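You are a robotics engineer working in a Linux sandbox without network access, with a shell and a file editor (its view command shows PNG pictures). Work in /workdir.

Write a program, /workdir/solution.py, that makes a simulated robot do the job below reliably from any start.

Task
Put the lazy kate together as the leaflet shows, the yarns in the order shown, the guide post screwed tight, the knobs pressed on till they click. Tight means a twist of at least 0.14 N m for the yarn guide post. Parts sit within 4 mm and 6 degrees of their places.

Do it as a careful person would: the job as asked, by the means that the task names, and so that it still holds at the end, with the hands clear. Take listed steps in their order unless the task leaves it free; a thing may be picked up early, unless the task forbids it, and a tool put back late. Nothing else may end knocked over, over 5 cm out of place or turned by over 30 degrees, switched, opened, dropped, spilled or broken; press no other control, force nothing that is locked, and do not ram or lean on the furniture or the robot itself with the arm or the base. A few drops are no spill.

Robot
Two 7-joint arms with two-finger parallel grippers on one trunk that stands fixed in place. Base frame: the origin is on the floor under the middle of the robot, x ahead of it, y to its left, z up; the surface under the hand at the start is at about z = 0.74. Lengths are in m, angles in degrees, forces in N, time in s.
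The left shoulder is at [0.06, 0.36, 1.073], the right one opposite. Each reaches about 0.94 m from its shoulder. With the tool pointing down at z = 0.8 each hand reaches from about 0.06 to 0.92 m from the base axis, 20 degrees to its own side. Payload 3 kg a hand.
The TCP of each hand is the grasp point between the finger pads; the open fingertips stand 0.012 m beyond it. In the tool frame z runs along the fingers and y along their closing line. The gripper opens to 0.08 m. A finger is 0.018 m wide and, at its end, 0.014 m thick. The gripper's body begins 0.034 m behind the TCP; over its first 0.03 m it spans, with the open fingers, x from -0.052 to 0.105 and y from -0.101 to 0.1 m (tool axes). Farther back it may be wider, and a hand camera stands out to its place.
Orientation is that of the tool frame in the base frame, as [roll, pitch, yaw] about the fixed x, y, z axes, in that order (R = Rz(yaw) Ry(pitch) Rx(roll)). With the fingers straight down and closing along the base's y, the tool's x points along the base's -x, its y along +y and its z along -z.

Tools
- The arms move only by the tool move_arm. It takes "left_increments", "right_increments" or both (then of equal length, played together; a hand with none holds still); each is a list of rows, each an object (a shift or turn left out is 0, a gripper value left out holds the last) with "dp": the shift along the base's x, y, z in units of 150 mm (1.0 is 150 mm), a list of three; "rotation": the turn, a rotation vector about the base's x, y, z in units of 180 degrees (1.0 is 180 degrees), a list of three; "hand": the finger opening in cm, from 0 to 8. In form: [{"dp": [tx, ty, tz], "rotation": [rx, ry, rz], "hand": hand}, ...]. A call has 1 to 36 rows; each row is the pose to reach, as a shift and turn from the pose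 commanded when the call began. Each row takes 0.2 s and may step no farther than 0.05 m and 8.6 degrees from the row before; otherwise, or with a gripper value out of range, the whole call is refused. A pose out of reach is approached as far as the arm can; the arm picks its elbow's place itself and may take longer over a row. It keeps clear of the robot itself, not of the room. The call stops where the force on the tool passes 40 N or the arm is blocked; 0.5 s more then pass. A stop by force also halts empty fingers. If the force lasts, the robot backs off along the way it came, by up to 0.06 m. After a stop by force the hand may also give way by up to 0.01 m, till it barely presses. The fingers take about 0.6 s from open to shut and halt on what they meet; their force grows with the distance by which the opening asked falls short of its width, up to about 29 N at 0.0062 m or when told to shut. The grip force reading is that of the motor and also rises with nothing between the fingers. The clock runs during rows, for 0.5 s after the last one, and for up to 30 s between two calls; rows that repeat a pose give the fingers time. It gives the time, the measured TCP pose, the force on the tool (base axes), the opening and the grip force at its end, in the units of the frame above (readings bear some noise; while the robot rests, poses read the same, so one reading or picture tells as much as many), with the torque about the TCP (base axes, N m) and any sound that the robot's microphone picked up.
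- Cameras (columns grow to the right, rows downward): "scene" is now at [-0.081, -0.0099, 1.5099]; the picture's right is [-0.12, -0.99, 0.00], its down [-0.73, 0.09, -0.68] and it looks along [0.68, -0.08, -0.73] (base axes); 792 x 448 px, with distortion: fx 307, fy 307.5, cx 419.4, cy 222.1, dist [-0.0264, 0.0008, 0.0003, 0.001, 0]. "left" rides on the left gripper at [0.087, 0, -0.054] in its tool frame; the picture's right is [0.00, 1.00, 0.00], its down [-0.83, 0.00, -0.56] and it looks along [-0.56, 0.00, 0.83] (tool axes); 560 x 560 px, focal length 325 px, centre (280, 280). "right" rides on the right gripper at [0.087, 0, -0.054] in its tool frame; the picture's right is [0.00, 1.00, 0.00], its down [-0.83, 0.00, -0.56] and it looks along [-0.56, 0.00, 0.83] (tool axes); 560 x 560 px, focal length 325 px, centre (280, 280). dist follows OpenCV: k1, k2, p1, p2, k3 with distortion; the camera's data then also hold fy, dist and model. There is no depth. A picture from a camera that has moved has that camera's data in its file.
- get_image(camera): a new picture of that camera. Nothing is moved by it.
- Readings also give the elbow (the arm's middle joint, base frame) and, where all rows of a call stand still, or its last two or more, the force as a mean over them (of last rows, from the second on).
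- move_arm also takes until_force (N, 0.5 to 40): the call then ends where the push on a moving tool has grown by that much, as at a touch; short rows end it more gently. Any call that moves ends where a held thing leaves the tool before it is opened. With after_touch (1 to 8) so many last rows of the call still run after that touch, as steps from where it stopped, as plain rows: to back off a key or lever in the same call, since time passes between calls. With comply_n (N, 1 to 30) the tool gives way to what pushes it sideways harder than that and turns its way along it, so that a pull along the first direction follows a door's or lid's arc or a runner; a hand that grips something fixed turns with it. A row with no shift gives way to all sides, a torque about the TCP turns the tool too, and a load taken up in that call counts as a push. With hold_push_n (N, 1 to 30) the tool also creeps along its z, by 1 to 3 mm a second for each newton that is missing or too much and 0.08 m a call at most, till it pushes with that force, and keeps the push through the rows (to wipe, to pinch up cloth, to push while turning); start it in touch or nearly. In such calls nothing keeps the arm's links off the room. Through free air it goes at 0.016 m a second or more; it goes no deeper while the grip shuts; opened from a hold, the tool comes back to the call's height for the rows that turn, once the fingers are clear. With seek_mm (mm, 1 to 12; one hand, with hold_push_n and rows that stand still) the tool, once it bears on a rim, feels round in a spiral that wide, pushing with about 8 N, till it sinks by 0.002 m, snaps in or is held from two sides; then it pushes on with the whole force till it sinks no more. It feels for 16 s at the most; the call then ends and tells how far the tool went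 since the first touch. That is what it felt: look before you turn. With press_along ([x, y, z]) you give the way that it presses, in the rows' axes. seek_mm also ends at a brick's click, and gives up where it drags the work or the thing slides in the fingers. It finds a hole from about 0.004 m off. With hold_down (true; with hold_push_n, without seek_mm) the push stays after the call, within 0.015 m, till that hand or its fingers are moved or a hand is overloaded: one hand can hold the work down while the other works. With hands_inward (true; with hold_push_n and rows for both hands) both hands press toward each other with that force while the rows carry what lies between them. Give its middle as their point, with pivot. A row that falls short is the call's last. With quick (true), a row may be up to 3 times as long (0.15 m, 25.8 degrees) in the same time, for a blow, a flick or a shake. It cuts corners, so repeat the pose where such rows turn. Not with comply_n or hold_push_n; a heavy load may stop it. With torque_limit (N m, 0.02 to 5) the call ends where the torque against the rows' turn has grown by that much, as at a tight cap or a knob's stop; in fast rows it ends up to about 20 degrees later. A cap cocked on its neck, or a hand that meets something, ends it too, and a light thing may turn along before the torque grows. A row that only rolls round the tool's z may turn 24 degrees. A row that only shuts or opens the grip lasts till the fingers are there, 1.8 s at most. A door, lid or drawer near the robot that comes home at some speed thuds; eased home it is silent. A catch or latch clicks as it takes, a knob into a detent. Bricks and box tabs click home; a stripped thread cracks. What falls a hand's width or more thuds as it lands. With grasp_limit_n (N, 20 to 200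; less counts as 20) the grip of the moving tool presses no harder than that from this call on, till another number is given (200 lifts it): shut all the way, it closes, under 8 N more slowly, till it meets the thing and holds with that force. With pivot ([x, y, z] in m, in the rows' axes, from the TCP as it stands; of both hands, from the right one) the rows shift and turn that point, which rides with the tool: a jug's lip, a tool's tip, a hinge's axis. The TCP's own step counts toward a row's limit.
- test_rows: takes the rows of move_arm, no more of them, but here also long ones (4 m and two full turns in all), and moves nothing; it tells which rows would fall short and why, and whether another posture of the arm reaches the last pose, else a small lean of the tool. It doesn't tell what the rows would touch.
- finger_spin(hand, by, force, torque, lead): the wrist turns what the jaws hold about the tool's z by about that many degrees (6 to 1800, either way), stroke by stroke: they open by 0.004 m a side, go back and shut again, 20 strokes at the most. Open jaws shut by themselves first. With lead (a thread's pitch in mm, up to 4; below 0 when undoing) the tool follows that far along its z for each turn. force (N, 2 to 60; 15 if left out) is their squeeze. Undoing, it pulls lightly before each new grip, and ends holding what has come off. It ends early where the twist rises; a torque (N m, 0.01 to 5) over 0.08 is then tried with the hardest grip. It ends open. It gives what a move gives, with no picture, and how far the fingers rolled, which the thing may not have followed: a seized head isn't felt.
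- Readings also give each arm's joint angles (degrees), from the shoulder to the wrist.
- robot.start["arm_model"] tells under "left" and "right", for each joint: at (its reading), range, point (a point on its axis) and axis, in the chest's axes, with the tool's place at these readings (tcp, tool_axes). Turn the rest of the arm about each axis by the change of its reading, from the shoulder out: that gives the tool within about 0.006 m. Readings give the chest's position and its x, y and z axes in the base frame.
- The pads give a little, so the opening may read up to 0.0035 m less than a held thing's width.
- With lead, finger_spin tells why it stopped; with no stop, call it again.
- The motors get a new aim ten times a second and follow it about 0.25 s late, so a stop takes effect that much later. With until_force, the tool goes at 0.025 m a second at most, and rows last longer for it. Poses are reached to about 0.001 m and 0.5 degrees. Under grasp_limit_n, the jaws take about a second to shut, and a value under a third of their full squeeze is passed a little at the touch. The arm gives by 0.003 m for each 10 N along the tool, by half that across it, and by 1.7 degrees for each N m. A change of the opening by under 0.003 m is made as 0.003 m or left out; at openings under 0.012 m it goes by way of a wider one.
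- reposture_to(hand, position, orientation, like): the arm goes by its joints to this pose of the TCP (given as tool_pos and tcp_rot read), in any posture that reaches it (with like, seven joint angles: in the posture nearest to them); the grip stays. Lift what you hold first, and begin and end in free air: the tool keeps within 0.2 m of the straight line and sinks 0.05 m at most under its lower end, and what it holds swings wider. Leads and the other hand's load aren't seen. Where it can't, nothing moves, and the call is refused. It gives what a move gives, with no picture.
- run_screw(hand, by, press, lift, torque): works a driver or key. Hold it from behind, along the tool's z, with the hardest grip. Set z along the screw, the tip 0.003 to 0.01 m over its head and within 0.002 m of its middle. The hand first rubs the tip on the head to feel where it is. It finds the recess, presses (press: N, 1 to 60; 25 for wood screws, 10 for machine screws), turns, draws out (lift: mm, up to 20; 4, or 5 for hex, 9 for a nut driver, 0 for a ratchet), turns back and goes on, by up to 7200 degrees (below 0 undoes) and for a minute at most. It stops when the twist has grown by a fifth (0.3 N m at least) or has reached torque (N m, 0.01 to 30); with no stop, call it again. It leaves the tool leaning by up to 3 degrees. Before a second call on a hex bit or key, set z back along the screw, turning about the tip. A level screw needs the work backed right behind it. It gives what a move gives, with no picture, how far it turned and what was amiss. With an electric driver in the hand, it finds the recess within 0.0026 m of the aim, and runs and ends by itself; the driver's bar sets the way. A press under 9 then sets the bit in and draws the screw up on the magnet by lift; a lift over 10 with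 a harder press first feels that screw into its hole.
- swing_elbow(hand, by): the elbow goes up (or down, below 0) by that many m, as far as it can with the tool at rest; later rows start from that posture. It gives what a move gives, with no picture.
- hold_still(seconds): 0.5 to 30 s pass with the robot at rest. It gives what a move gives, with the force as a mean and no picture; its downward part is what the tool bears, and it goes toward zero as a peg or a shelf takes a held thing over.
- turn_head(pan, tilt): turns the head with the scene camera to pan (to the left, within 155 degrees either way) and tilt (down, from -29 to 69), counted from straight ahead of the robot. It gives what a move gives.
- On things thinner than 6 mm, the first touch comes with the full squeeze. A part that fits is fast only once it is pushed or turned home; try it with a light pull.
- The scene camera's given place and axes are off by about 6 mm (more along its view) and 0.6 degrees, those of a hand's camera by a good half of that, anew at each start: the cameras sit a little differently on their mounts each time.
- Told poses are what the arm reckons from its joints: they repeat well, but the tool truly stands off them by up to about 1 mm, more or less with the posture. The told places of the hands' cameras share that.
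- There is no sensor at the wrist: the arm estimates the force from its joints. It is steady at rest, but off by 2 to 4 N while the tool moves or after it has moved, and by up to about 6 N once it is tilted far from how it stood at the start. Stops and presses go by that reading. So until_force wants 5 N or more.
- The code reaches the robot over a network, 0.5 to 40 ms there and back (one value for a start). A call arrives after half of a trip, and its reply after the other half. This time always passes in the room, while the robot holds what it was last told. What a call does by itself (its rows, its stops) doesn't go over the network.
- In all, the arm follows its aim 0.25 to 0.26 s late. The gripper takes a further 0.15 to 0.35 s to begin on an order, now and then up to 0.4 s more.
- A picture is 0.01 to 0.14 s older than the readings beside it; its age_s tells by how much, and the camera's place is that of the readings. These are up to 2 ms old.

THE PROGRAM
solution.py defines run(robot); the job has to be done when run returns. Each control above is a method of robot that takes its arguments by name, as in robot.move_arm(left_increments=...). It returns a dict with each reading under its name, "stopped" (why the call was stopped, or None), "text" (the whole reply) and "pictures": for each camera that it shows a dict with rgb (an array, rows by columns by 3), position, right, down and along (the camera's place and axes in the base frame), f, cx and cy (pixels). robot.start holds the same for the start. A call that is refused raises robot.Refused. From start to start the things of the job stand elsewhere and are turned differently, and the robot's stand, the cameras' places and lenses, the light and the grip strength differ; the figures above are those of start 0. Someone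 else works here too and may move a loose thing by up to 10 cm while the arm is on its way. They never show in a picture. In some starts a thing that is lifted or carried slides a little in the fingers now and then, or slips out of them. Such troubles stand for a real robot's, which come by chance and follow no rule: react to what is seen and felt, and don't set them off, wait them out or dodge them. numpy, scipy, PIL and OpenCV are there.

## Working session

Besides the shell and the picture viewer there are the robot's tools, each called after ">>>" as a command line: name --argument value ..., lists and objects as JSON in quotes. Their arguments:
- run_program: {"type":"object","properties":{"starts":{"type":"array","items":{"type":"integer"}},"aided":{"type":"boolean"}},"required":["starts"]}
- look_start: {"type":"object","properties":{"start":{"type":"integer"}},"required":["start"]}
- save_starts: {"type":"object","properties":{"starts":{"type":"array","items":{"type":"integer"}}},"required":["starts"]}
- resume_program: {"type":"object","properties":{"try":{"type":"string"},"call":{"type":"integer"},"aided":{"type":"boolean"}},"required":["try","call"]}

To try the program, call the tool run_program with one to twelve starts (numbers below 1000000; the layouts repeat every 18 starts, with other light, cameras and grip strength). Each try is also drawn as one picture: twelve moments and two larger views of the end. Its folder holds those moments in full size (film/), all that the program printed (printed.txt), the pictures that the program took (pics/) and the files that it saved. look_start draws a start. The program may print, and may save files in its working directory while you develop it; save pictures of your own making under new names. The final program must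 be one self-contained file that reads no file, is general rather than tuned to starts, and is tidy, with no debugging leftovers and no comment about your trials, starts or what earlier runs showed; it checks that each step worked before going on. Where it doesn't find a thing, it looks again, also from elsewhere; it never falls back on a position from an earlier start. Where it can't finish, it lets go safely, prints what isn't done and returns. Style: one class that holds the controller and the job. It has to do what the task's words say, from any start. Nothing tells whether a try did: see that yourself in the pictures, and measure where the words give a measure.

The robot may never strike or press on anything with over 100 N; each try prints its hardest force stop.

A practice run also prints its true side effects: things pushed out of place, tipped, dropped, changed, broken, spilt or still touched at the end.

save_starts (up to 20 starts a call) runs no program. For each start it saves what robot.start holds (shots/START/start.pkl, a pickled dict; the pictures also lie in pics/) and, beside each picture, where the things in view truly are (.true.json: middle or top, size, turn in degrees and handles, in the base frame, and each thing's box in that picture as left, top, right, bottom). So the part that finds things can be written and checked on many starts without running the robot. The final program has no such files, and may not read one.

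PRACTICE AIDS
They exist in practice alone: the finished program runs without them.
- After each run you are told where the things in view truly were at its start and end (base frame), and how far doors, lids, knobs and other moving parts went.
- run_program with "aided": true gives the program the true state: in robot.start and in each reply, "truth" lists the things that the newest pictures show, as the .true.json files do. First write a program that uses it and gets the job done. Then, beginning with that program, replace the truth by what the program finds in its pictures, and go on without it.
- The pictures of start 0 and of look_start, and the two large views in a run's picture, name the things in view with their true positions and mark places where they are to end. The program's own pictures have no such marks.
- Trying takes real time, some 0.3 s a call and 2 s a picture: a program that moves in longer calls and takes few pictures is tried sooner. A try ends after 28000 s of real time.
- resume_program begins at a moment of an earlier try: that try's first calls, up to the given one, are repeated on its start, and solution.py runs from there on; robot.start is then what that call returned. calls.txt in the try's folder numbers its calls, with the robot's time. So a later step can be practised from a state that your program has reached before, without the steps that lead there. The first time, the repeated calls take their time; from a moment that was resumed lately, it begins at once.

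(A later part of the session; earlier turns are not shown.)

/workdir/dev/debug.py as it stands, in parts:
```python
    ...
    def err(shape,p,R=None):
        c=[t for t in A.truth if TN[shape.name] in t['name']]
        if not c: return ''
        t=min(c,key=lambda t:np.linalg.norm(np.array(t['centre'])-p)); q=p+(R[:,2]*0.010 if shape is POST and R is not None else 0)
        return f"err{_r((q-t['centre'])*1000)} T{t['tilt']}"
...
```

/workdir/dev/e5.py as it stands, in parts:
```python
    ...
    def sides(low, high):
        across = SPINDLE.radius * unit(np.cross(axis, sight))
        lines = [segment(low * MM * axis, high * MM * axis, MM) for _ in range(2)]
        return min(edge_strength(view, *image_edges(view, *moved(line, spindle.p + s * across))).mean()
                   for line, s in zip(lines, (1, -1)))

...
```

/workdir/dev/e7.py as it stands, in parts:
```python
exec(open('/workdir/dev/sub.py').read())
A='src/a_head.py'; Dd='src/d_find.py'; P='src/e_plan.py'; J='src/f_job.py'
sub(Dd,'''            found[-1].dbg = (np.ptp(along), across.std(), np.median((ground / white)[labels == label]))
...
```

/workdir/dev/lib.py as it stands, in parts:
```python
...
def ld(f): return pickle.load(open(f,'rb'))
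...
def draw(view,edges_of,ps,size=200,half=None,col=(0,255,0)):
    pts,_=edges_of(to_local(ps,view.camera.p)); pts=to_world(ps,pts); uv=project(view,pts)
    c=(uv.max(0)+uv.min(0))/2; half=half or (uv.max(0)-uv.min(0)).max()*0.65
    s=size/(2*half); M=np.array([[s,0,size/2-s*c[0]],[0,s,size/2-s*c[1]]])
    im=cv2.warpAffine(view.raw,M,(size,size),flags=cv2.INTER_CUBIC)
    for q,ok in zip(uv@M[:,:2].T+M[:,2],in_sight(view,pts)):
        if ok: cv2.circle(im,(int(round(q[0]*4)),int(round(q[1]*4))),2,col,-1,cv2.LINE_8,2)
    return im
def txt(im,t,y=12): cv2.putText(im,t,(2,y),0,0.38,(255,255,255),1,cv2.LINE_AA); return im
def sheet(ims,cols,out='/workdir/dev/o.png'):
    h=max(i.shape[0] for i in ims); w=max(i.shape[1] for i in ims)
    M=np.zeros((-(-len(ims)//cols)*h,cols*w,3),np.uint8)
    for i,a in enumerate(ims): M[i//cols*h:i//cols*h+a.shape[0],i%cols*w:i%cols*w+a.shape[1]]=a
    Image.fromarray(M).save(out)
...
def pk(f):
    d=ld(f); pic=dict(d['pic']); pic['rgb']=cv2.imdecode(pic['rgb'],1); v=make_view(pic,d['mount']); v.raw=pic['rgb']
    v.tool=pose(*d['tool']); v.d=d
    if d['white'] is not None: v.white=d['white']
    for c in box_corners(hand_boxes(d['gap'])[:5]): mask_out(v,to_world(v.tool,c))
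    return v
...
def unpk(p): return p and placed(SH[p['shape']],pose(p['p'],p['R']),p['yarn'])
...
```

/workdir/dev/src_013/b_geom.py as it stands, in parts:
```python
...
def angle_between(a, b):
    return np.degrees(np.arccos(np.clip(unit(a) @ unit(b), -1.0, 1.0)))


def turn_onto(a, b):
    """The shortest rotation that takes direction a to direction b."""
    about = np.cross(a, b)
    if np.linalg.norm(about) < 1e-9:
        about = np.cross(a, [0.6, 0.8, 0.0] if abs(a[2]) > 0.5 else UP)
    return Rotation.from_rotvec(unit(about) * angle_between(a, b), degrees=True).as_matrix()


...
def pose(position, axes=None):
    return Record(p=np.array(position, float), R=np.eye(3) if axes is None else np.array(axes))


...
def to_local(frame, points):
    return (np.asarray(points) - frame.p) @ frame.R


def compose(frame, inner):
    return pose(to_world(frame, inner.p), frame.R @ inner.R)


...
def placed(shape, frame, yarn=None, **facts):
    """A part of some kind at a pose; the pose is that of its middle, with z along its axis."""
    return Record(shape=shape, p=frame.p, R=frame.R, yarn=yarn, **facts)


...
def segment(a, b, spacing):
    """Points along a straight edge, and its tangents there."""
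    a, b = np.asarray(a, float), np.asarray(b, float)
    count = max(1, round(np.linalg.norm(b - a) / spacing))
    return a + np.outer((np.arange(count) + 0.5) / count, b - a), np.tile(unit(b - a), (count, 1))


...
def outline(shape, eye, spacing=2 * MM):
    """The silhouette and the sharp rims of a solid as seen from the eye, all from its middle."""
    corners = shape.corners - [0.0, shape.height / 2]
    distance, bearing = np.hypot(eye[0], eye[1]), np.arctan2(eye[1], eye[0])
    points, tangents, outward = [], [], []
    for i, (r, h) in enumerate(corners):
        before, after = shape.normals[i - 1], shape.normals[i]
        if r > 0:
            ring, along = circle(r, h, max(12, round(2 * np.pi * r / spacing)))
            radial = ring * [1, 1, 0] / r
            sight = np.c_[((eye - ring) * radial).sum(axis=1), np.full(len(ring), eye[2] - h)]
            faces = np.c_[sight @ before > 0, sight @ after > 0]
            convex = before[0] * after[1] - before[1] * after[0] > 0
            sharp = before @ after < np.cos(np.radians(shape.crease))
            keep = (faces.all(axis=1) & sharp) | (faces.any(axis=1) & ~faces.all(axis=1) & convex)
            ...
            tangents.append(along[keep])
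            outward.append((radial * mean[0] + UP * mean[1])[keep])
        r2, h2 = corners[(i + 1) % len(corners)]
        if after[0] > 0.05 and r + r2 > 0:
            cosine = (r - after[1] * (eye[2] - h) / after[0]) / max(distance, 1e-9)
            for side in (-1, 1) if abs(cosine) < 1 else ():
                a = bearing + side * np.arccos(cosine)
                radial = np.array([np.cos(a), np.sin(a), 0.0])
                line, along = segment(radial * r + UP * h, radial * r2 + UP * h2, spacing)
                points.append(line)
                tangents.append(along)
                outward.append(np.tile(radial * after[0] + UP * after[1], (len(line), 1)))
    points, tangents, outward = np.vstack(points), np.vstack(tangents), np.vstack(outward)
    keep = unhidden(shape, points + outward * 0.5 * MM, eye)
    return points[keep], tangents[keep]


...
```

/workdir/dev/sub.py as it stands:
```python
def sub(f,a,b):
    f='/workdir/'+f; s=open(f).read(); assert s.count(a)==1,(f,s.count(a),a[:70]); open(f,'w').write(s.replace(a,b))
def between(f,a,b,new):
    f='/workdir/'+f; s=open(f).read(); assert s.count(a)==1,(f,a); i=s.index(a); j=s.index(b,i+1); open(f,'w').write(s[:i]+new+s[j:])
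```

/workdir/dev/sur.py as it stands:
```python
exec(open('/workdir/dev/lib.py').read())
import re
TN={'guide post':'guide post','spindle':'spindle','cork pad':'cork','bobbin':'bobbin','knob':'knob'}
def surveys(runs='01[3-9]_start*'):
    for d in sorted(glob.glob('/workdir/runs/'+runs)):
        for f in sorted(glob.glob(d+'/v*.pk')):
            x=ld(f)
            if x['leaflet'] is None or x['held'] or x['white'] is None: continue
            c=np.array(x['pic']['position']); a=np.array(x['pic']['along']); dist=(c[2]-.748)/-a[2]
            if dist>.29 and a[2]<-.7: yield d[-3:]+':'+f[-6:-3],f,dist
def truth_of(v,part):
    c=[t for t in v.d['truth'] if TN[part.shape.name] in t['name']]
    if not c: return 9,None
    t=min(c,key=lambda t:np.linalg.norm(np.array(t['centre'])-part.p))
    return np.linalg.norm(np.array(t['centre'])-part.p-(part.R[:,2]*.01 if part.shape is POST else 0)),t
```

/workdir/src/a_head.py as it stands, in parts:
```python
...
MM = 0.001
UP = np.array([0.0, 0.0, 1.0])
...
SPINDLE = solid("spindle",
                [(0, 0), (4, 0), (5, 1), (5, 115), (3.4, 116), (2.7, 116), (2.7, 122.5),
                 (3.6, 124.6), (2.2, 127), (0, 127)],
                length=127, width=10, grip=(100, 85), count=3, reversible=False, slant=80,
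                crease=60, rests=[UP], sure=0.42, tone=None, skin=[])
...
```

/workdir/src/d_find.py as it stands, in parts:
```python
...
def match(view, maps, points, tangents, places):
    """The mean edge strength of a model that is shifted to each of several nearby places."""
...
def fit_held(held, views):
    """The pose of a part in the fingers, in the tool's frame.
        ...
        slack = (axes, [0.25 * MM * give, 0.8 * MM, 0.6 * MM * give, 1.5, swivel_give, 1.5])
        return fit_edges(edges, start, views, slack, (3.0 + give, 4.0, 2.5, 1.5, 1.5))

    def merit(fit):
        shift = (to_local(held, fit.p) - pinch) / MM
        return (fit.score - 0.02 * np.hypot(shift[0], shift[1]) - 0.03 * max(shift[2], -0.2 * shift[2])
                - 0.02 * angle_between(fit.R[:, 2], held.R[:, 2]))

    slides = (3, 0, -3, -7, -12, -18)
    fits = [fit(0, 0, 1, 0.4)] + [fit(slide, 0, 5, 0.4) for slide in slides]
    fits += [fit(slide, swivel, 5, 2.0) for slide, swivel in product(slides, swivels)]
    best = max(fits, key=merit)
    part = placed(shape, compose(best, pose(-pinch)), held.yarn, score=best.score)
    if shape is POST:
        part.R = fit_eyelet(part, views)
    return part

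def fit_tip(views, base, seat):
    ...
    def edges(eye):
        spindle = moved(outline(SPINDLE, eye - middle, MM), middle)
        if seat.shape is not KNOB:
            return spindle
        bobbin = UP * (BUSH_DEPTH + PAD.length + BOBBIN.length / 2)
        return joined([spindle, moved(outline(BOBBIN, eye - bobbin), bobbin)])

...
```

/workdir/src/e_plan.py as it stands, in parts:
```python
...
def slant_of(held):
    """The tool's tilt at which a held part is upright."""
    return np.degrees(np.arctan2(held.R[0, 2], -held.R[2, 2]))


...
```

>>> run_program --starts '[4,8,10]' --aided true

```text
start 4: the program ran to its end; ended at 375 s after 175 calls; force stops 0; side effects: none; picture: runs/014_start4/film.png
truly, at the start (base frame, m): steel spindle middle [0.685, 0.245, 0.814], turned -90.0 degrees; cork brake pad middle [0.512, 0.429, 0.752], turned 132.0 degrees; red yarn bobbin middle [0.586, -0.22, 0.788], turned -96.0 degrees; steel spindle middle [0.685, 0.3, 0.814], turned -90.0 degrees; cork brake pad middle [0.586, 0.376, 0.752], turned -85.0 degrees; white yarn bobbin middle [0.502, -0.177, 0.788], turned 28.0 degrees; steel spindle middle [0.685, 0.355, 0.814], turned -90.0 degrees; cork brake pad middle [0.504, 0.243, 0.752], turned -43.0 degrees; blue yarn bobbin middle [0.602, -0.298, 0.788], turned 1.0 degrees; end knob middle [0.725, 0.309, 0.759], turned -111.0 degrees; end knob middle [0.738, 0.4, 0.759], turned 48.0 degrees; end knob middle [0.583, 0.232, 0.759], turned 137.0 degrees; yarn guide post middle [0.472, -0.282, 0.761], turned 121.0 degrees; kate base middle [0.575, 0.03, 0.77], turned -90.0 degrees; grey work board middle [0.595, 0.03, 0.757], turned -90.0 degrees; lazy kate leaflet middle [0.892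, 0.043, 0.873], turned -86.0 degrees
truly, at the end (base frame, m): steel spindle middle [0.537, -0.081, 0.783], turned -76.0 degrees; cork brake pad middle [0.512, 0.429, 0.752], turned 132.0 degrees; red yarn bobbin middle [0.586, -0.22, 0.788], turned -96.0 degrees; steel spindle middle [0.685, 0.3, 0.814], turned -90.0 degrees; cork brake pad middle [0.586, 0.376, 0.752], turned -85.0 degrees; white yarn bobbin middle [0.502, -0.177, 0.788], turned 28.0 degrees; steel spindle middle [0.685, 0.355, 0.814], turned -90.0 degrees; cork brake pad middle [0.504, 0.243, 0.752], turned -43.0 degrees; blue yarn bobbin middle [0.602, -0.298, 0.788], turned 1.0 degrees; end knob middle [0.738, 0.4, 0.759], turned 48.0 degrees; end knob middle [0.583, 0.232, 0.759], turned 137.0 degrees; yarn guide post middle [0.527, 0.03, 0.816], turned 88.0 degrees
                                                                                                                                                                                                                                                                                                                                                                                                                                                                                                                                                                                                                                                                                                                                                                                                                                                                                                                                                                                                                                                                                                                                                                                                                                                                                                                                                                                                                                                                                                                                                                                                   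                                                                                                                                                                                                                                                                                                                                                                                            
336:the left arm didn't get there: None; 336:the left hand finds no clear way; 336:the left hand finds no clear way; 336:the left hand finds no clear way; 336:the left hand finds no clear way; 336:the left hand finds no clear way; 336:the left hand finds no clear way; 336:the left hand finds no clear way; 336:the left hand finds no clear way; 336:the left hand finds no clear way; 336:the left hand finds no clear way; 336:the left hand finds no clear way; 336:Giving up: too many setbacks; 375:Not done: right spindle, middle spindle, left spindle
clock 374.6 pics 43 real 754

start 8: the program ran to its end; ended at 887 s after 559 calls; force stops 0; side effects: none; picture: runs/014_start8/film.png
truly, at the start (base frame, m): steel spindle middle [0.685, 0.195, 0.814], turned -90.0 degrees; cork brake pad middle [0.461, 0.017, 0.752], turned 0.0 degrees; red yarn bobbin middle [0.664, -0.25, 0.788], turned 121.0 degrees; steel spindle middle [0.685, 0.25, 0.814], turned -90.0 degrees; cork brake pad middle [0.511, 0.244, 0.752], turned -100.0 degrees; white yarn bobbin middle [0.479, -0.26, 0.788], turned 132.0 degrees; steel spindle middle [0.685, 0.305, 0.814], turned -90.0 degrees; cork brake pad middle [0.594, 0.37, 0.752], turned -133.0 degrees; blue yarn bobbin middle [0.698, -0.437, 0.785], turned 40.0 degrees; end knob middle [0.728, 0.223, 0.759], turned 66.0 degrees;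 end knob middle [0.508, 0.182, 0.759], turned 119.0 degrees; end knob middle [0.513, 0.371, 0.759], turned 149.0 degrees; yarn guide post middle [0.539, -0.35, 0.761], turned 161.0 degrees; kate base middle [0.575, -0.02, 0.77], turned -90.0 degrees; grey work board middle [0.595, -0.02, 0.757], turned -90.0 degrees; lazy kate leaflet middle [0.884, -0.002, 0.873], turned -89.0 degrees
truly, at the end (base frame, m): steel spindle middle [0.722, 0.173, 0.753], turned -180.0 degrees; cork brake pad middle [0.461, 0.017, 0.752], turned 0.0 degrees; red yarn bobbin middle [0.664, -0.25, 0.788], turned 121.0 degrees; steel spindle middle [0.599, -0.116, 0.819], turned -89.0 degrees; cork brake pad middle [0.511, 0.244, 0.752], turned -100.0 degrees; white yarn bobbin middle [0.479, -0.26, 0.788], turned 132.0 degrees; steel spindle middle [0.598, -0.021, 0.819], turned -83.0 degrees; cork brake pad middle [0.594, 0.37, 0.752], turned -133.0 degrees; blue yarn bobbin middle [0.698, -0.438, 0.785], turned 40.0 degrees; end knob middle [0.73, 0.36, 0.759], turned -7.0 degrees; end knob middle [0.508, 0.182, 0.759], turned 119.0 degrees; end knob middle [0.513, 0.371, 0.759], turned 149.0 degrees; yarn guide post middle [0.528, -0.021, 0.816], turned -89.0 degrees
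                                                                                                                                                                                                                                                                                                                                                                                                                                                                                                                                                                                                                                                                                                                                                                                                                                                                                                                                                                                                                                                                                                                                                                                                                                                                                                                                                                                                                                                                                                                                                                                                                                                                                                                                                                                                                               
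333:[333|41] LOST spindle [0.674, 0.14, 0.893] gap 0.0; 336:the spindle has slipped out of the fingers; 435:the middle spindle didn't go in; 464:the middle spindle didn't go in; 553:the spindle isn't where it was seen; 575:the spindle isn't where it was seen; 645:no left spindle is found; 702:no left spindle is found; 722:the spindle isn't where it was seen; 744:the spindle isn't where it was seen; 762:the spindle isn't where it was seen; 841:the spindle isn't where it was seen; 861:the spindle isn't where it was seen; 869:the spindle isn't where it was seen; 876:the spindle isn't where it was seen; 884:the spindle isn't where it was seen; 884:Giving up: too many setbacks; 887:Not done: left spindle
clock 887.2 pics 151 real 1423

start 10: the program ran to its end; ended at 481 s after 262 calls; force stops 0; side effects: none; picture: runs/014_start10/film.png
truly, at the start (base frame, m): steel spindle middle [0.685, 0.095, 0.814], turned -90.0 degrees; cork brake pad middle [0.444, -0.127, 0.752], turned 79.0 degrees; red yarn bobbin middle [0.727, -0.438, 0.788], turned 165.0 degrees; steel spindle middle [0.685, 0.15, 0.814], turned -90.0 degrees; cork brake pad middle [0.636, 0.192, 0.752], turned 148.0 degrees; white yarn bobbin middle [0.539, -0.325, 0.788], turned -153.0 degrees; steel spindle middle [0.685, 0.205, 0.814], turned -90.0 degrees; cork brake pad middle [0.656, 0.277, 0.752], turned 157.0 degrees; blue yarn bobbin middle [0.577, -0.487, 0.788], turned -7.0 degrees; end knob middle [0.495, 0.077, 0.759], turned -115.0 degrees; end knob middle [0.492, 0.192, 0.759], turned -16.0 degrees; end knob middle [0.547, 0.25, 0.759], turned 59.0 degrees; yarn guide post middle [0.455, -0.452, 0.761], turned -49.0 degrees; kate base middle [0.575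, -0.12, 0.77], turned -90.0 degrees; grey work board middle [0.595, -0.12, 0.757], turned -90.0 degrees; lazy kate leaflet middle [0.871, -0.157, 0.873], turned -88.0 degrees
truly, at the end (base frame, m): steel spindle middle [0.765, -0.018, 0.745], turned -178.0 degrees; cork brake pad middle [0.444, -0.127, 0.752], turned 79.0 degrees; red yarn bobbin middle [0.727, -0.438, 0.788], turned 165.0 degrees; steel spindle middle [0.597, -0.215, 0.819], turned -29.0 degrees; cork brake pad middle [0.636, 0.192, 0.752], turned 148.0 degrees; white yarn bobbin middle [0.539, -0.325, 0.788], turned -153.0 degrees; steel spindle middle [0.582, -0.172, 0.783], turned -9.0 degrees; cork brake pad middle [0.656, 0.277, 0.752], turned 157.0 degrees; blue yarn bobbin middle [0.577, -0.487, 0.788], turned -7.0 degrees; end knob middle [0.495, 0.077, 0.759], turned -115.0 degrees; end knob middle [0.492, 0.192, 0.759], turned -16.0 degrees; end knob middle [0.547, 0.25, 0.759], turned 59.0 degrees; yarn guide post middle [0.527, -0.12, 0.816], turned 105.0 degrees
                                                                                                                                                                                                                                                                                                                                                                                                                                                                                                                                                                                                                                                                                                                                                                                                                                                                                                                                                                                                                                                                                                                                                                                                                                                                                                                                                                                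                                                                                                                                                                                                                                                                                                                                                                                                                                                                                                                     
286:[286|36] LOST spindle [0.665, 0.039, 0.893] gap 0.0; 288:the spindle has slipped out of the fingers; 444:the left arm didn't get there: None; 444:the left hand finds no clear way; 444:the left hand finds no clear way; 444:the left hand finds no clear way; 444:the left hand finds no clear way; 444:the left hand finds no clear way; 444:the left hand finds no clear way; 444:the left hand finds no clear way; 444:the left hand finds no clear way; 444:the left hand finds no clear way; 444:the left hand finds no clear way; 444:the left hand finds no clear way; 444:Giving up: too many setbacks; 481:Not done: middle spindle, left spindle
clock 480.9 pics 65 real 884
```

```bash
cd /workdir && grep -v "^ *$" runs/014_start4/printed.txt | tail -n +18 | cut -c1-210 | awk '!/Setback: the left hand finds/' | grep -v "unreachable" | head -30; grep unreachable runs/014_start4/printed.txt | head -4 | cut -c1-200; echo; grep -v "^ *$" runs/014_start10/printed.txt | sed -n '/CHAOS/,$p' | cut -c1-200 | awk '!/Setback: the left hand finds/' | grep -v "unreachable" | head -40; tail -12 runs/014_start4/calls.txt | cut -c1-200
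```

```text
[84|21]   lower: left [0.4, -0.2, 0.3] F [-0.5, -1.1, -0.7] att [31.0, -0.0, 0.0] right el0
[87|22]   held s0.57 [9.4, -0.0, 1.3] d [-0.3, -0.0, 0.1] slant -91.7 (was -90.0) roll -0.0 err[0.8, -0.1, 0.6] T91 TRUE[0.0, 0.5, 2.2] T91
[87|22] PICKED guide post right gap 0.0248
[94|23]   held s0.53 [9.3, 0.6, 1.3] d [-0.1, 0.6, 0.0] slant -91.8 (was -91.7) roll 0.1 err[0.4, -0.1, 0.4] T90 TRUE[-0.7, 1.0, 2.0] T90
[98|23]    ! ['stopped in row 14 (right hand): the force on the tool changed by as much as was asked; the commanded pose now '] [0.5251, 0.0059, 0.7956] F [0.4, -0.7, -1.3] gap 0.0248
[98|23]   lower: left [0.3, 0.5, 3.3] F [0.4, -0.7, -1.3] att [90.0, -2.0, 0.0] right el7
[100|23] SET DOWN guide post [0.5242, -0.0039, 0.7917] ax[0.0, 1.0, 0.0] s0.00/0.00 yNone err[1.2, 0.1, -27.3] T90
[102|23]   TRUTH moved yarn guide post [0.524, 0.006, 0.793] T 88 yaw -180.0
[106|25]   refit 2 guide post [0.5246, -0.0035, 0.793] ax[-0.01, 1.0, 0.06] s0.65/0.87 yNone err[0.5, 0.5, 0.6] T88 lead 0.25
[117|26]   lower: left [0.0, -0.1, -0.1] F [-1.8, -2.4, 0.2] att [91.0, 42.0, 0.0] right el6
[121|27]   held s0.67 [10.8, 0.6, 11.0] d [0.7, 0.6, 0.8] slant -43.2 (was -44.0) roll -0.6 err[-0.0, 1.0, 0.2] T88 TRUE[4.5, 0.5, 4.6] T88
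[121|27] PICKED guide post right gap 0.0256
[125|28]   held s0.50 [10.9, 0.8, 10.6] d [0.2, 0.1, -0.4] slant -43.2 (was -43.2) roll -0.6 err[0.7, -0.4, 1.1] T2 TRUE[4.7, 1.5, 4.2] T2
[130|28]    ! ['stopped in row 15 (right hand): the force on the tool changed by as much as was asked; the commanded pose now '] [0.558, 0.0295, 0.8218] F [0.2, -1.2, 0.4] gap 0.0256
[130|28]   lower: left [-0.2, 0.2, 2.2] F [0.2, -1.2, 0.4] att [75.0, -43.0, -1.0] right el39
[133|28] SET DOWN guide post [0.5574, 0.0287, 0.8054] ax[0.0, 0.0, 1.0] s0.00/0.00 yNone err[0.4, -0.3, -27.6] T2
[135|28]   TRUTH moved yarn guide post [0.557, 0.028, 0.815] T 0 yaw 164.0
[139|30]   refit 2 guide post [0.5569, 0.0284, 0.8058] ax[-0.0, -0.0, 1.0] s0.56/0.67 yNone err[-0.2, 0.4, 0.8] T0 lead 0.43
[146|31]   lower: left [0.5, -0.3, -0.0] F [0.3, -0.8, -1.2] att [150.0, 0.0, 0.0] right el15
[150|32]   held s0.56 [-0.6, 0.4, 16.0] d [0.0, 0.4, -0.6] slant 0.0 (was 0.0) roll 0.4 err[-0.6, 0.4, 0.5] T1 TRUE[0.2, 0.5, 6.5] T1
[150|32] PICKED guide post right gap 0.026
[154|34]   held s0.55 [-0.2, 0.2, 16.0] d [0.3, -0.2, 0.1] slant 0.1 (was 0.0) roll 0.3 err[0.5, 0.4, 0.4] T0 TRUE[0.2, 0.8, 6.4] T0
[154|34]   base [1.5, 1.5, 0.8] 0.14 s0.70 n331
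[160|34]    ! ['stopped in row 11 (right hand): the force on the tool changed by as much as was asked; the commanded pose now '] [0.5277, 0.0303, 0.8265] F [-1.3, -1.7, -0.1] gap 0.026
[163|34]    ! ['stopped in row 6 (right hand): the force on the tool changed by as much as was asked; the commanded pose now l'] [0.5279, 0.0302, 0.8263] F [1.1, -1.4, -1.4] gap 0.026
[163|34]   lower: left [0.1, 0.2, 4.2] F [1.1, -1.4, -1.4] att [91.0, 0.0, 0.0] right el9
[171|36]   base [-0.1, -0.1, 0.0] 0.09 s0.69 n583
[171|36]   exam ('guide post [0.5275, 0.03, 0.8107] ax[0.0, -0.0, 1.0] s0.60/0.65 yNone err[0.6, -0.0, 0.7] T0', [0.1, -0.1, 4.5])
[178|36]   lower: left [-0.0, 0.3, -0.2] F [-0.6, -0.6, 0.1] att [85.0, -0.0, -0.0] right el9
[242|36]    ! ['fingers rolled: 1080.0'] [0.5275, 0.0304, 0.8241] F [0.0, -0.9, -1.2] gap 0.0407

[282|36] CHAOS drop spindle [0.665, 0.039, 0.893]
[286|36] LOST spindle [0.665, 0.039, 0.893] gap 0.0
Setback: the spindle has slipped out of the fingers
[292|36]   TRUTH moved steel spindle [0.665, 0.039, 0.811] T 0 yaw -89.0
[292|37]   spot knob [0.5472, 0.2507, 0.7574] ax[0.01, -0.0, 1.0] s0.72/0.72 yNone err[0.2, 0.7, -1.6] T0
[316|43]   spot cork pad [0.6547, 0.2753, 0.758] ax[-0.26, -0.14, 0.96] s0.62/0.98 yNone err[-1.3, -1.7, 6.0] T0
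[368|55]   refit 2 spindle [0.6855, 0.1501, 0.8139] ax[0.01, 0.0, 1.0] s0.53/1.00 yNone err[0.5, 0.1, -0.1] T0 lead 0.35
[377|56]   lower: left [0.2, -0.7, -0.2] F [1.2, -0.1, 1.8] att [-119.0, -10.0, -0.0] left el12
[380|56] PICKED spindle left gap 0.0099
[385|56]   TRUTH moved steel spindle [0.765, -0.018, 0.745] T 90 yaw -178.0
[386|58]   held s0.53 [6.4, 0.8, 35.7] d [-0.5, 0.8, 0.4] slant -10.0 (was -10.0) roll 0.2 err[0.6, -0.0, -0.6] T1 TRUE[6.6, 0.3, 35.1] T1
[386|58]   base [0.1, 0.5, -0.2] 0.04 s0.76 n338
[393|58]   lower: left [-0.0, -0.4, 0.0] F [0.5, -0.9, 1.3] att [-59.0, -10.0, 0.0] left el6
[407|60]   base [-0.1, -0.5, 0.6] -0.02 s0.76 n518
[407|60]   exam ('spindle [0.5968, -0.2153, 0.8184] ax[0.0, 0.0, 1.0] s0.62/1.00 yNone err[0.8, -0.3, -0.6] T0', [-0.4, 0.3, -1.0])
The right spindle is in its place.
[420|62]   refit 2 spindle [0.6855, 0.2051, 0.8136] ax[0.0, 0.0, 1.0] s0.61/1.00 yNone err[0.5, 0.1, -0.4] T0 lead 0.43
[428|63]   lower: left [-0.5, -0.2, 0.3] F [0.4, -1.4, 2.5] att [-101.0, -0.0, -0.0] left el6
[431|63] PICKED spindle left gap 0.0099
[433|63] CHAOS drop spindle [0.667, 0.108, 0.894]
[440|63]   TRUTH moved steel spindle [0.624, -0.118, 0.843] T 10 yaw -91.0
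[441|64]   TRUTH moved steel spindle [0.577, -0.107, 0.843] T 10 yaw -92.0
[441|65]   held s0.53 [4.8, 1.5, 36.9] d [4.6, 1.5, -0.0] slant -4.6 (was -0.0) roll -1.2 err[-1.1, -3.8, 18.3] T10 TRUE[6.6, 0.3, 35.1] T1
[441|65]   base [-0.3, 0.5, -0.2] -0.03 s0.78 n454
Setback: the left arm didn't get there: None
Giving up: too many setbacks
[470|65]    ! ['stopped in row 4 (left hand): the force on the tool changed by as much as was asked; the commanded pose now li'] [0.5978, -0.1254, 0.8939] F [-0.9, -0.6, -0.3] gap 0.009
[472|65]    ! ['stopped in row 5 (left hand): the force on the tool changed by as much as was asked; the commanded pose now li'] [0.5983, -0.1259, 0.8923] F [-0.9, -1.4, 1.4] gap 0.009
[474|65]    ! ['stopped in row 4 (left hand): the force on the tool changed by as much as was asked; the commanded pose now li'] [0.5976, -0.1263, 0.8923] F [-0.7, -2.0, 1.6] gap 0.009
[474|65]   lower: left [0.7, -2.3, 152.3] F [-0.7, -2.0, 1.6] att [-101.0, -5.0, -1.0] left el12
Not done: middle spindle, left spindle
286:[286|36] LOST spindle [0.665, 0.039, 0.893] gap 0.0; 288:the spindle has slipped out of the fingers; 444:the left arm didn't get there: None; 444:the left hand finds no clear way; 444:the left han
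clock 480.9 pics 65 real 884
164 331.6 s get_image
165 333.0 s move_arm
166 333.1 s get_image
167 336.1 s move_arm
168 364.4 s move_arm
169 365.3 s move_arm
170 366.7 s move_arm
171 367.9 s move_arm
172 369.2 s move_arm
173 369.3 s test_rows
174 373.8 s move_arm
175 374.6 s move_arm
```

```bash
cd /workdir && grep -v "^ *$" runs/014_start4/printed.txt | sed -n '/CHAOS/,$p' | cut -c1-210 | awk '!/Setback: the left hand finds/' | head -14; echo;  grep -v "^ *$" runs/014_start8/printed.txt | sed -n '/CHAOS/,$p' | grep -v "   ! \|  base\|exam" | cut -c1-170 | head -48
```

```text
[325|41] CHAOS drop spindle [0.644, 0.048, 0.896]
[333|43]   held s0.41 [-0.2, 0.2, 35.8] d [-0.1, 0.2, -0.1] slant 0.0 (was -0.0) roll -0.5 err[-3.0, -3.4, 18.2] T1 TRUE[4.3, 0.7, 54.0] T1
[333|43]   base [-1.7, -1.8, -0.5] 0.19 s0.70 n406
Setback: the left arm didn't get there: None
Giving up: too many setbacks
[364|43]    ! ['stopped in row 3 (left hand): the force on the tool changed by as much as was asked; the commanded pose now li'] [0.5979, -0.0682, 0.8937] F [-1.7, 1.1, 0.4] gap 0.0095
[367|43]    ! ['stopped in row 4 (left hand): the force on the tool changed by as much as was asked; the commanded pose now li'] [0.5986, -0.0683, 0.8935] F [-1.0, -0.9, 1.2] gap 0.0095
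[367|43]   lower: left [1.0, -0.3, 153.5] F [-1.0, -0.9, 1.2] att [-126.0, 0.0, 0.0] left el12
Not done: right spindle, middle spindle, left spindle
336:the left arm didn't get there: None; 336:the left hand finds no clear way; 336:the left hand finds no clear way; 336:the left hand finds no clear way; 336:the left hand finds no clear way; 336:the left hand
clock 374.6 pics 43 real 754

[329|41] CHAOS drop spindle [0.674, 0.141, 0.892]
[333|41] LOST spindle [0.674, 0.14, 0.893] gap 0.0
Setback: the spindle has slipped out of the fingers
[340|41]   TRUTH moved steel spindle [0.722, 0.173, 0.753] T 90 yaw -180.0
[340|41]   TRUTH moved end knob [0.739, 0.219, 0.759] T 0 yaw 68.0
[340|42]   spot knob [0.7407, 0.222, 0.7568] ax[-0.01, -0.08, 1.0] s0.81/0.88 yNone err[1.7, 3.0, -2.2] T0
[340|42]   spot spindle [0.7239, 0.1698, 0.752] ax[-0.02, 1.0, -0.0] s0.50/0.00 yNone err[1.9, -3.2, -1.0] T90
[346|44]   refit 2 spindle [0.6857, 0.2523, 0.8133] ax[0.0, -0.0, 1.0] s0.46/1.00 yNone err[0.7, 2.3, -0.7] T0 lead 0.28
[354|45]   lower: left [0.5, -0.3, -0.2] F [0.5, 1.1, 1.5] att [-115.0, 0.0, -0.0] left el9
[358|45] PICKED spindle left gap 0.0101
[365|47]   held s0.47 [-0.9, 0.3, 36.8] d [-0.9, 0.3, 0.5] slant -0.0 (was -0.0) roll 0.2 err[1.2, 1.4, -1.6] T0 TRUE[-2.7, -0.2, 35.2] T0
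[372|47]   lower: left [0.1, -0.4, 0.3] F [1.1, 0.1, 0.4] att [-114.0, 0.0, 0.0] left el16
The right spindle is in its place.
[388|51]   refit 2 spindle [0.6857, 0.3075, 0.8132] ax[0.0, -0.0, 1.0] s0.51/1.00 yNone err[0.7, 2.5, -0.8] T0 lead 0.33
[395|52]   lower: left [0.6, -0.1, -0.5] F [0.5, 0.3, 1.3] att [-119.0, 0.0, -0.0] left el8
[399|52] PICKED spindle left gap 0.0098
[402|52] CHAOS drop spindle [0.635, 0.038, 0.896]
[409|54]   held s0.35 [-0.3, -0.3, 35.9] d [-0.0, -0.3, -0.2] slant 0.0 (was 0.0) roll 0.5 err[0.8, 1.9, 18.0] T0 TRUE[-2.4, -0.1, 53.9] T0
[416|54]   lower: left [0.4, -0.3, 18.9] F [0.2, 0.8, 0.3] att [-118.0, -0.0, 1.0] left el11
Setback: the middle spindle didn't go in
[438|56]   held s0.33 [-0.4, -0.5, 36.0] d [-0.1, -0.2, 0.1] slant 0.1 (was 0.0) roll 1.0 err[1.2, 2.0, 16.0] T0 TRUE[-2.8, -0.8, 52.0] T0
[445|56]   lower: left [0.4, -0.4, 16.8] F [-1.0, 0.5, 0.8] att [-118.0, 0.0, 1.0] left el12
Setback: the middle spindle didn't go in
[467|58]   held s0.43 [-0.6, -0.8, 53.0] d [-0.2, -0.2, 17.0] slant 0.2 (was 0.1) roll 1.2 err[0.7, 1.6, -1.2] T1 TRUE[-2.4, -0.6, 51.8] T1
[474|58]   lower: left [0.3, -0.5, -0.3] F [-0.1, 0.8, 0.8] att [-118.0, -0.0, 1.0] left el12
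The middle spindle is in its place.
[490|62]   refit 2 spindle [0.7222, 0.1759, 0.7516] ax[-0.0, 1.0, -0.0] s0.29/1.00 yNone err[0.2, 2.9, -1.4] T90 lead 0.02
[494|63]   refit 3 spindle [0.7226, 0.1764, 0.752] ax[-0.0, 1.0, -0.0] s0.33/1.00 yNone err[0.6, 3.4, -1.0] T90 lead 0.05
[499|64]   refit 4 spindle [0.7226, 0.1763, 0.7521] ax[-0.0, 1.0, -0.01] s0.31/1.00 yNone err[0.6, 3.3, -0.9] T90 lead 0.03
[510|66]   refit 2 knob [0.7401, 0.2213, 0.7581] ax[0.0, 0.0, 1.0] s0.62/0.60 yNone err[0.1, 2.3, -0.9] T0 lead 0.35
[524|67]   lower: left [-0.1, 0.5, 0.5] F [0.3, 1.5, 1.2] att [0.0, -0.0, 0.0] left el9
[527|67] PICKED knob left gap 0.0238
[530|68]   held s0.70 [1.0, 0.7, 3.5] d [1.1, 0.7, 0.5] slant 0.0 (was 0.0) roll -0.1 err[0.3, 1.3, -1.5] T0 TRUE[-0.2, 0.0, 2.0] T0
[534|68]   lower: left [-0.5, -0.3, 0.4] F [-0.6, 0.4, 0.2] att [-75.0, -0.0, 0.0] left el3
[537|68] SET DOWN knob [0.7304, 0.3616, 0.7587] ax[0.0, 0.0, 1.0] s0.00/0.00 yNone err[-0.6, -0.4, -28.3] T0
[538|68]   TRUTH moved end knob [0.73, 0.36, 0.759] T 0 yaw -7.0
[542|70]   refit 2 spindle [0.7227, 0.1759, 0.7521] ax[0.0, 1.0, -0.0] s0.35/1.00 yNone err[0.7, 2.9, -0.9] T90 lead 0.04
[550|71]   refit 3 spindle [0.7228, 0.176, 0.752] ax[0.0, 1.0, -0.0] s0.27/1.00 yNone err[0.8, 3.0, -1.0] T90 lead 0.03
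[553|72]   refit 4 spindle [0.7228, 0.1761, 0.752] ax[-0.0, 1.0, -0.0] s0.24/1.00 yNone err[0.8, 3.1, -1.0] T90 lead 0.03
Setback: the spindle isn't where it was seen
[556|73]   spot cork pad [0.5961, 0.3706, 0.7572] ax[0.06, -0.45, 0.89] s0.59/0.98 yNone err[2.1, 0.6, 5.2] T0
[556|73]   spot spindle [0.724, 0.167, 0.752] ax[-0.02, 1.0, -0.0] s0.50/0.00 yNone err[2.0, -6.0, -1.0] T90
[563|75]   refit 2 spindle [0.722, 0.1761, 0.7515] ax[-0.0, 1.0, -0.0] s0.30/1.00 yNone err[-0.0, 3.1, -1.5] T90 lead 0.02
[571|76]   refit 3 spindle [0.7222, 0.1761, 0.7518] ax[-0.01, 1.0, -0.01] s0.28/1.00 yNone err[0.2, 3.1, -1.2] T90 lead 0.01
[575|77]   refit 4 spindle [0.7222, 0.1762, 0.7518] ax[-0.01, 1.0, -0.01] s0.26/1.00 yNone err[0.2, 3.2, -1.2] T90 lead 0.01
Setback: the spindle isn't where it was seen
[579|78]   spot spindle [0.7238, 0.1683, 0.752] ax[-0.02, 1.0, -0.0] s0.50/0.00 yNone err[1.8, -4.7, -1.0] T90
[582|79]   spot spindle [0.723, 0.1643, 0.752] ax[0.02, -1.0, -0.0] s0.50/0.00 yNone err[1.0, -8.7, -1.0] T90
```

```bash
cd /workdir && cat > dev/k4.py <<'E'
exec(open('/workdir/dev/sur.py').read())
ims=[]
for s,n in [(8,53),(8,54),(4,42)]:
    v=pk(f'runs/014_start{s}/v{n:03d}.pk'); held=unpk(v.d['held']); h=placed(SPINDLE,pose(held.p+[0,0,.017],held.R))
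    ims.append(txt(draw(v,lambda e:outline(SPINDLE,e),compose(v.tool,h),420),f'{s} {n}'))
for n in (61,62,64):
    v=pk(f'runs/014_start8/v{n:03d}.pk')
    ims.append(txt(draw(v,lambda e:outline(SPINDLE,e,4*MM),pose([.7226,.1763,.752],turn_onto(UP,np.array([0,1.,0]))),420),f'{n}'))
sheet(ims,3)
E
python3 dev/k4.py
```

```text
(no output)
```

View /workdir/dev/o.png

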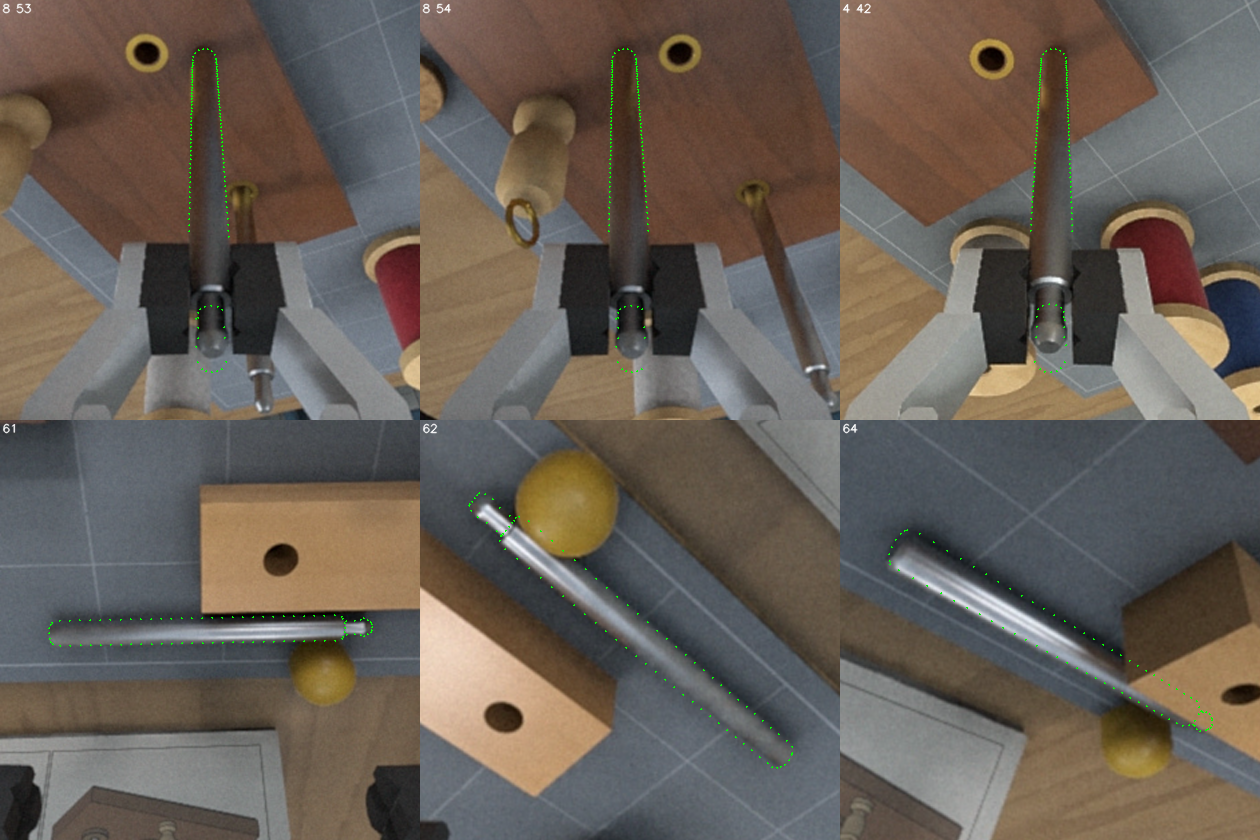

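```bash
cd /workdir && cat > dev/e8.py <<'E'
exec(open('/workdir/dev/sub.py').read())
G='src/b_geom.py'; Dd='src/d_find.py'
sub(G,'''    """The silhouette and the sharp rims of a solid as seen from the eye, all from its middle."""
''','''    """The silhouette and the sharp rims of a solid as seen from the eye, all from its middle.

    A spindle looks alike all along, so its ends are given more points than its sides.
    """
    spacing, on_sides = (spacing / 3, 1.5 * spacing) if shape is SPINDLE else (spacing, spacing)
''')
sub(G,'''segment(radial * r + UP * h, radial * r2 + UP * h2, spacing)''','''segment(radial * r + UP * h, radial * r2 + UP * h2,
                                      on_sides if h2 - h > 20 * MM else spacing)''')
sub(Dd,'outline(SPINDLE, eye - middle, MM)','outline(SPINDLE, eye - middle)')
sub(Dd,'slides = (3, 0, -3, -7, -12, -18)','slides = (3, 0, -3, -6, -10, -14, -18, -22)')
E
python3 dev/e8.py
cat > dev/t9.py <<'E'
exec(open('/workdir/dev/sur.py').read())
k=int(sys.argv[1]); J=[]
for d in sorted(glob.glob('/workdir/runs/'+sys.argv[2])):
    for l in open(d+'/printed.txt'):
        m=re.match(r'\[\d+\|(\d+)\]\s+held .*err(\[.*?\])',l)
        if m: J.append((d,int(m[1]),m[2]))
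for d,n,old in J[k::2]:
    if ld(f'{d}/v{n:03d}.pk')['held']['shape']!='spindle': continue
    vs=[pk(f'{d}/v{n-1:03d}.pk'),pk(f'{d}/v{n:03d}.pk')]
    held=unpk(vs[0].d['held']); r=fit_held(held,vs); W=compose(vs[-1].tool,r); W=placed(r.shape,W)
    e,t=truth_of(vs[-1],W); 
    E=to_local(W,np.array(t['centre'])); dt=angle_between(W.R[:,2],UP)-t['tilt']
    print(d[-3:],n,'lat %.1f ax %.1f dtilt %.1f s%.2f'%(np.hypot(*E[:2])*1000,-E[2]*1000,dt,r.score),'old',old,'%.0f'%slant_of(r))
E
python3 dev/t9.py 0 '01[34]*' > dev/t7_0.out & python3 dev/t9.py 1 '01[34]*' > dev/t7_1.out; wait; cat dev/t7_?.out | sort
```

```text
108 44 lat 1.5 ax -0.6 dtilt -0.5 s0.51 old [1.0, 1.0, -0.6] -10
108 51 lat 1.6 ax -0.7 dtilt 0.4 s0.52 old [1.3, 0.8, -0.4] -0
108 58 lat 1.0 ax -0.9 dtilt 0.2 s0.46 old [0.7, 0.4, -0.7] -0
109 47 lat 2.1 ax -0.3 dtilt 0.4 s0.51 old [0.8, -1.7, -0.1] 0
109 54 lat 1.7 ax -0.5 dtilt 0.2 s0.46 old [0.5, -1.5, -0.4] 0
109 61 lat 1.3 ax -0.8 dtilt 0.1 s0.49 old [0.8, -1.1, -0.9] 0
110 39 lat 0.5 ax -0.2 dtilt 0.2 s0.46 old [-0.0, 0.6, -0.1] 0
110 46 lat 0.7 ax -0.7 dtilt 0.2 s0.46 old [-0.6, 0.4, -0.6] 0
110 53 lat 0.6 ax -0.4 dtilt 0.2 s0.49 old [0.6, 0.2, -0.5] 0
111 48 lat 2.8 ax -2.3 dtilt -1.8 s0.50 old [1.9, 2.4, -2.5] -10
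111 55 lat 0.8 ax 0.7 dtilt 0.2 s0.48 old [-0.7, 0.4, 0.8] -18
111 62 lat 0.7 ax -0.1 dtilt -0.8 s0.45 old [-0.6, 0.3, -0.1] 0
113 64 lat 1.0 ax -2.1 dtilt 0.4 s0.53 old [-0.6, -0.7, -1.2] -10
113 85 lat 1.4 ax -1.4 dtilt 0.2 s0.46 old [-1.4, 0.6, -1.2] 0
114 39 lat 0.1 ax -0.5 dtilt 0.3 s0.41 old [0.1, 0.1, -0.5] 0
114 54 lat 1.4 ax -0.0 dtilt -0.6 s0.40 old [1.0, 1.0, -0.3] 0
114 61 lat 1.4 ax -1.0 dtilt 0.7 s0.45 old [1.0, 0.9, -0.5] 0
115 39 lat 2.6 ax -0.0 dtilt 0.2 s0.47 old [2.4, -0.3, 0.0] -18
115 46 lat 2.2 ax -1.5 dtilt -0.4 s0.48 old [2.0, -0.3, -0.8] -10
115 53 lat 1.6 ax -0.5 dtilt 0.2 s0.42 old [1.6, -0.2, -0.6] 0
119 39 lat 1.2 ax -0.9 dtilt 0.3 s0.54 old [-1.1, -0.5, -0.9] 0
119 46 lat 2.5 ax 0.2 dtilt 0.4 s0.40 old [-0.8, -2.4, 0.1] -0
119 53 lat 1.7 ax -0.3 dtilt -0.7 s0.62 old [-0.4, -1.4, -0.0] 0
123 44 lat 0.4 ax -1.1 dtilt 0.3 s0.57 old [0.4, 0.1, -1.0] -10
123 51 lat 0.9 ax -0.5 dtilt 0.3 s0.52 old [0.2, 1.0, -0.4] 0
123 58 lat 0.3 ax -1.4 dtilt 0.2 s0.52 old [-0.4, -0.1, -1.3] 0
124 50 lat 1.5 ax -1.7 dtilt 0.3 s0.50 old [-0.1, -1.6, -1.9] 0
124 57 lat 1.3 ax -1.5 dtilt 0.4 s0.46 old [0.9, -0.7, -1.2] 0
124 64 lat 1.6 ax -0.9 dtilt 0.3 s0.49 old [0.9, -1.2, -1.0] 0
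rt4 43 lat 4.2 ax -2.3 dtilt -0.5 s0.45 old [-3.0, -3.4, 18.2] 0
rt8 47 lat 2.5 ax -1.2 dtilt 0.3 s0.40 old [1.2, 1.4, -1.6] 0
rt8 54 lat 2.5 ax -1.6 dtilt 0.4 s0.48 old [0.8, 1.9, 18.0] 0
rt8 56 lat 2.1 ax -1.4 dtilt 0.4 s0.44 old [1.2, 2.0, 16.0] 0
rt8 58 lat 2.0 ax -1.1 dtilt -0.3 s0.45 old [0.7, 1.6, -1.2] 0
t10 58 lat 0.6 ax -1.3 dtilt -0.6 s0.50 old [0.6, -0.0, -0.6] -10
t10 65 lat 5.3 ax 0.0 dtilt -8.7 s0.48 old [-1.1, -3.8, 18.3] -0
```

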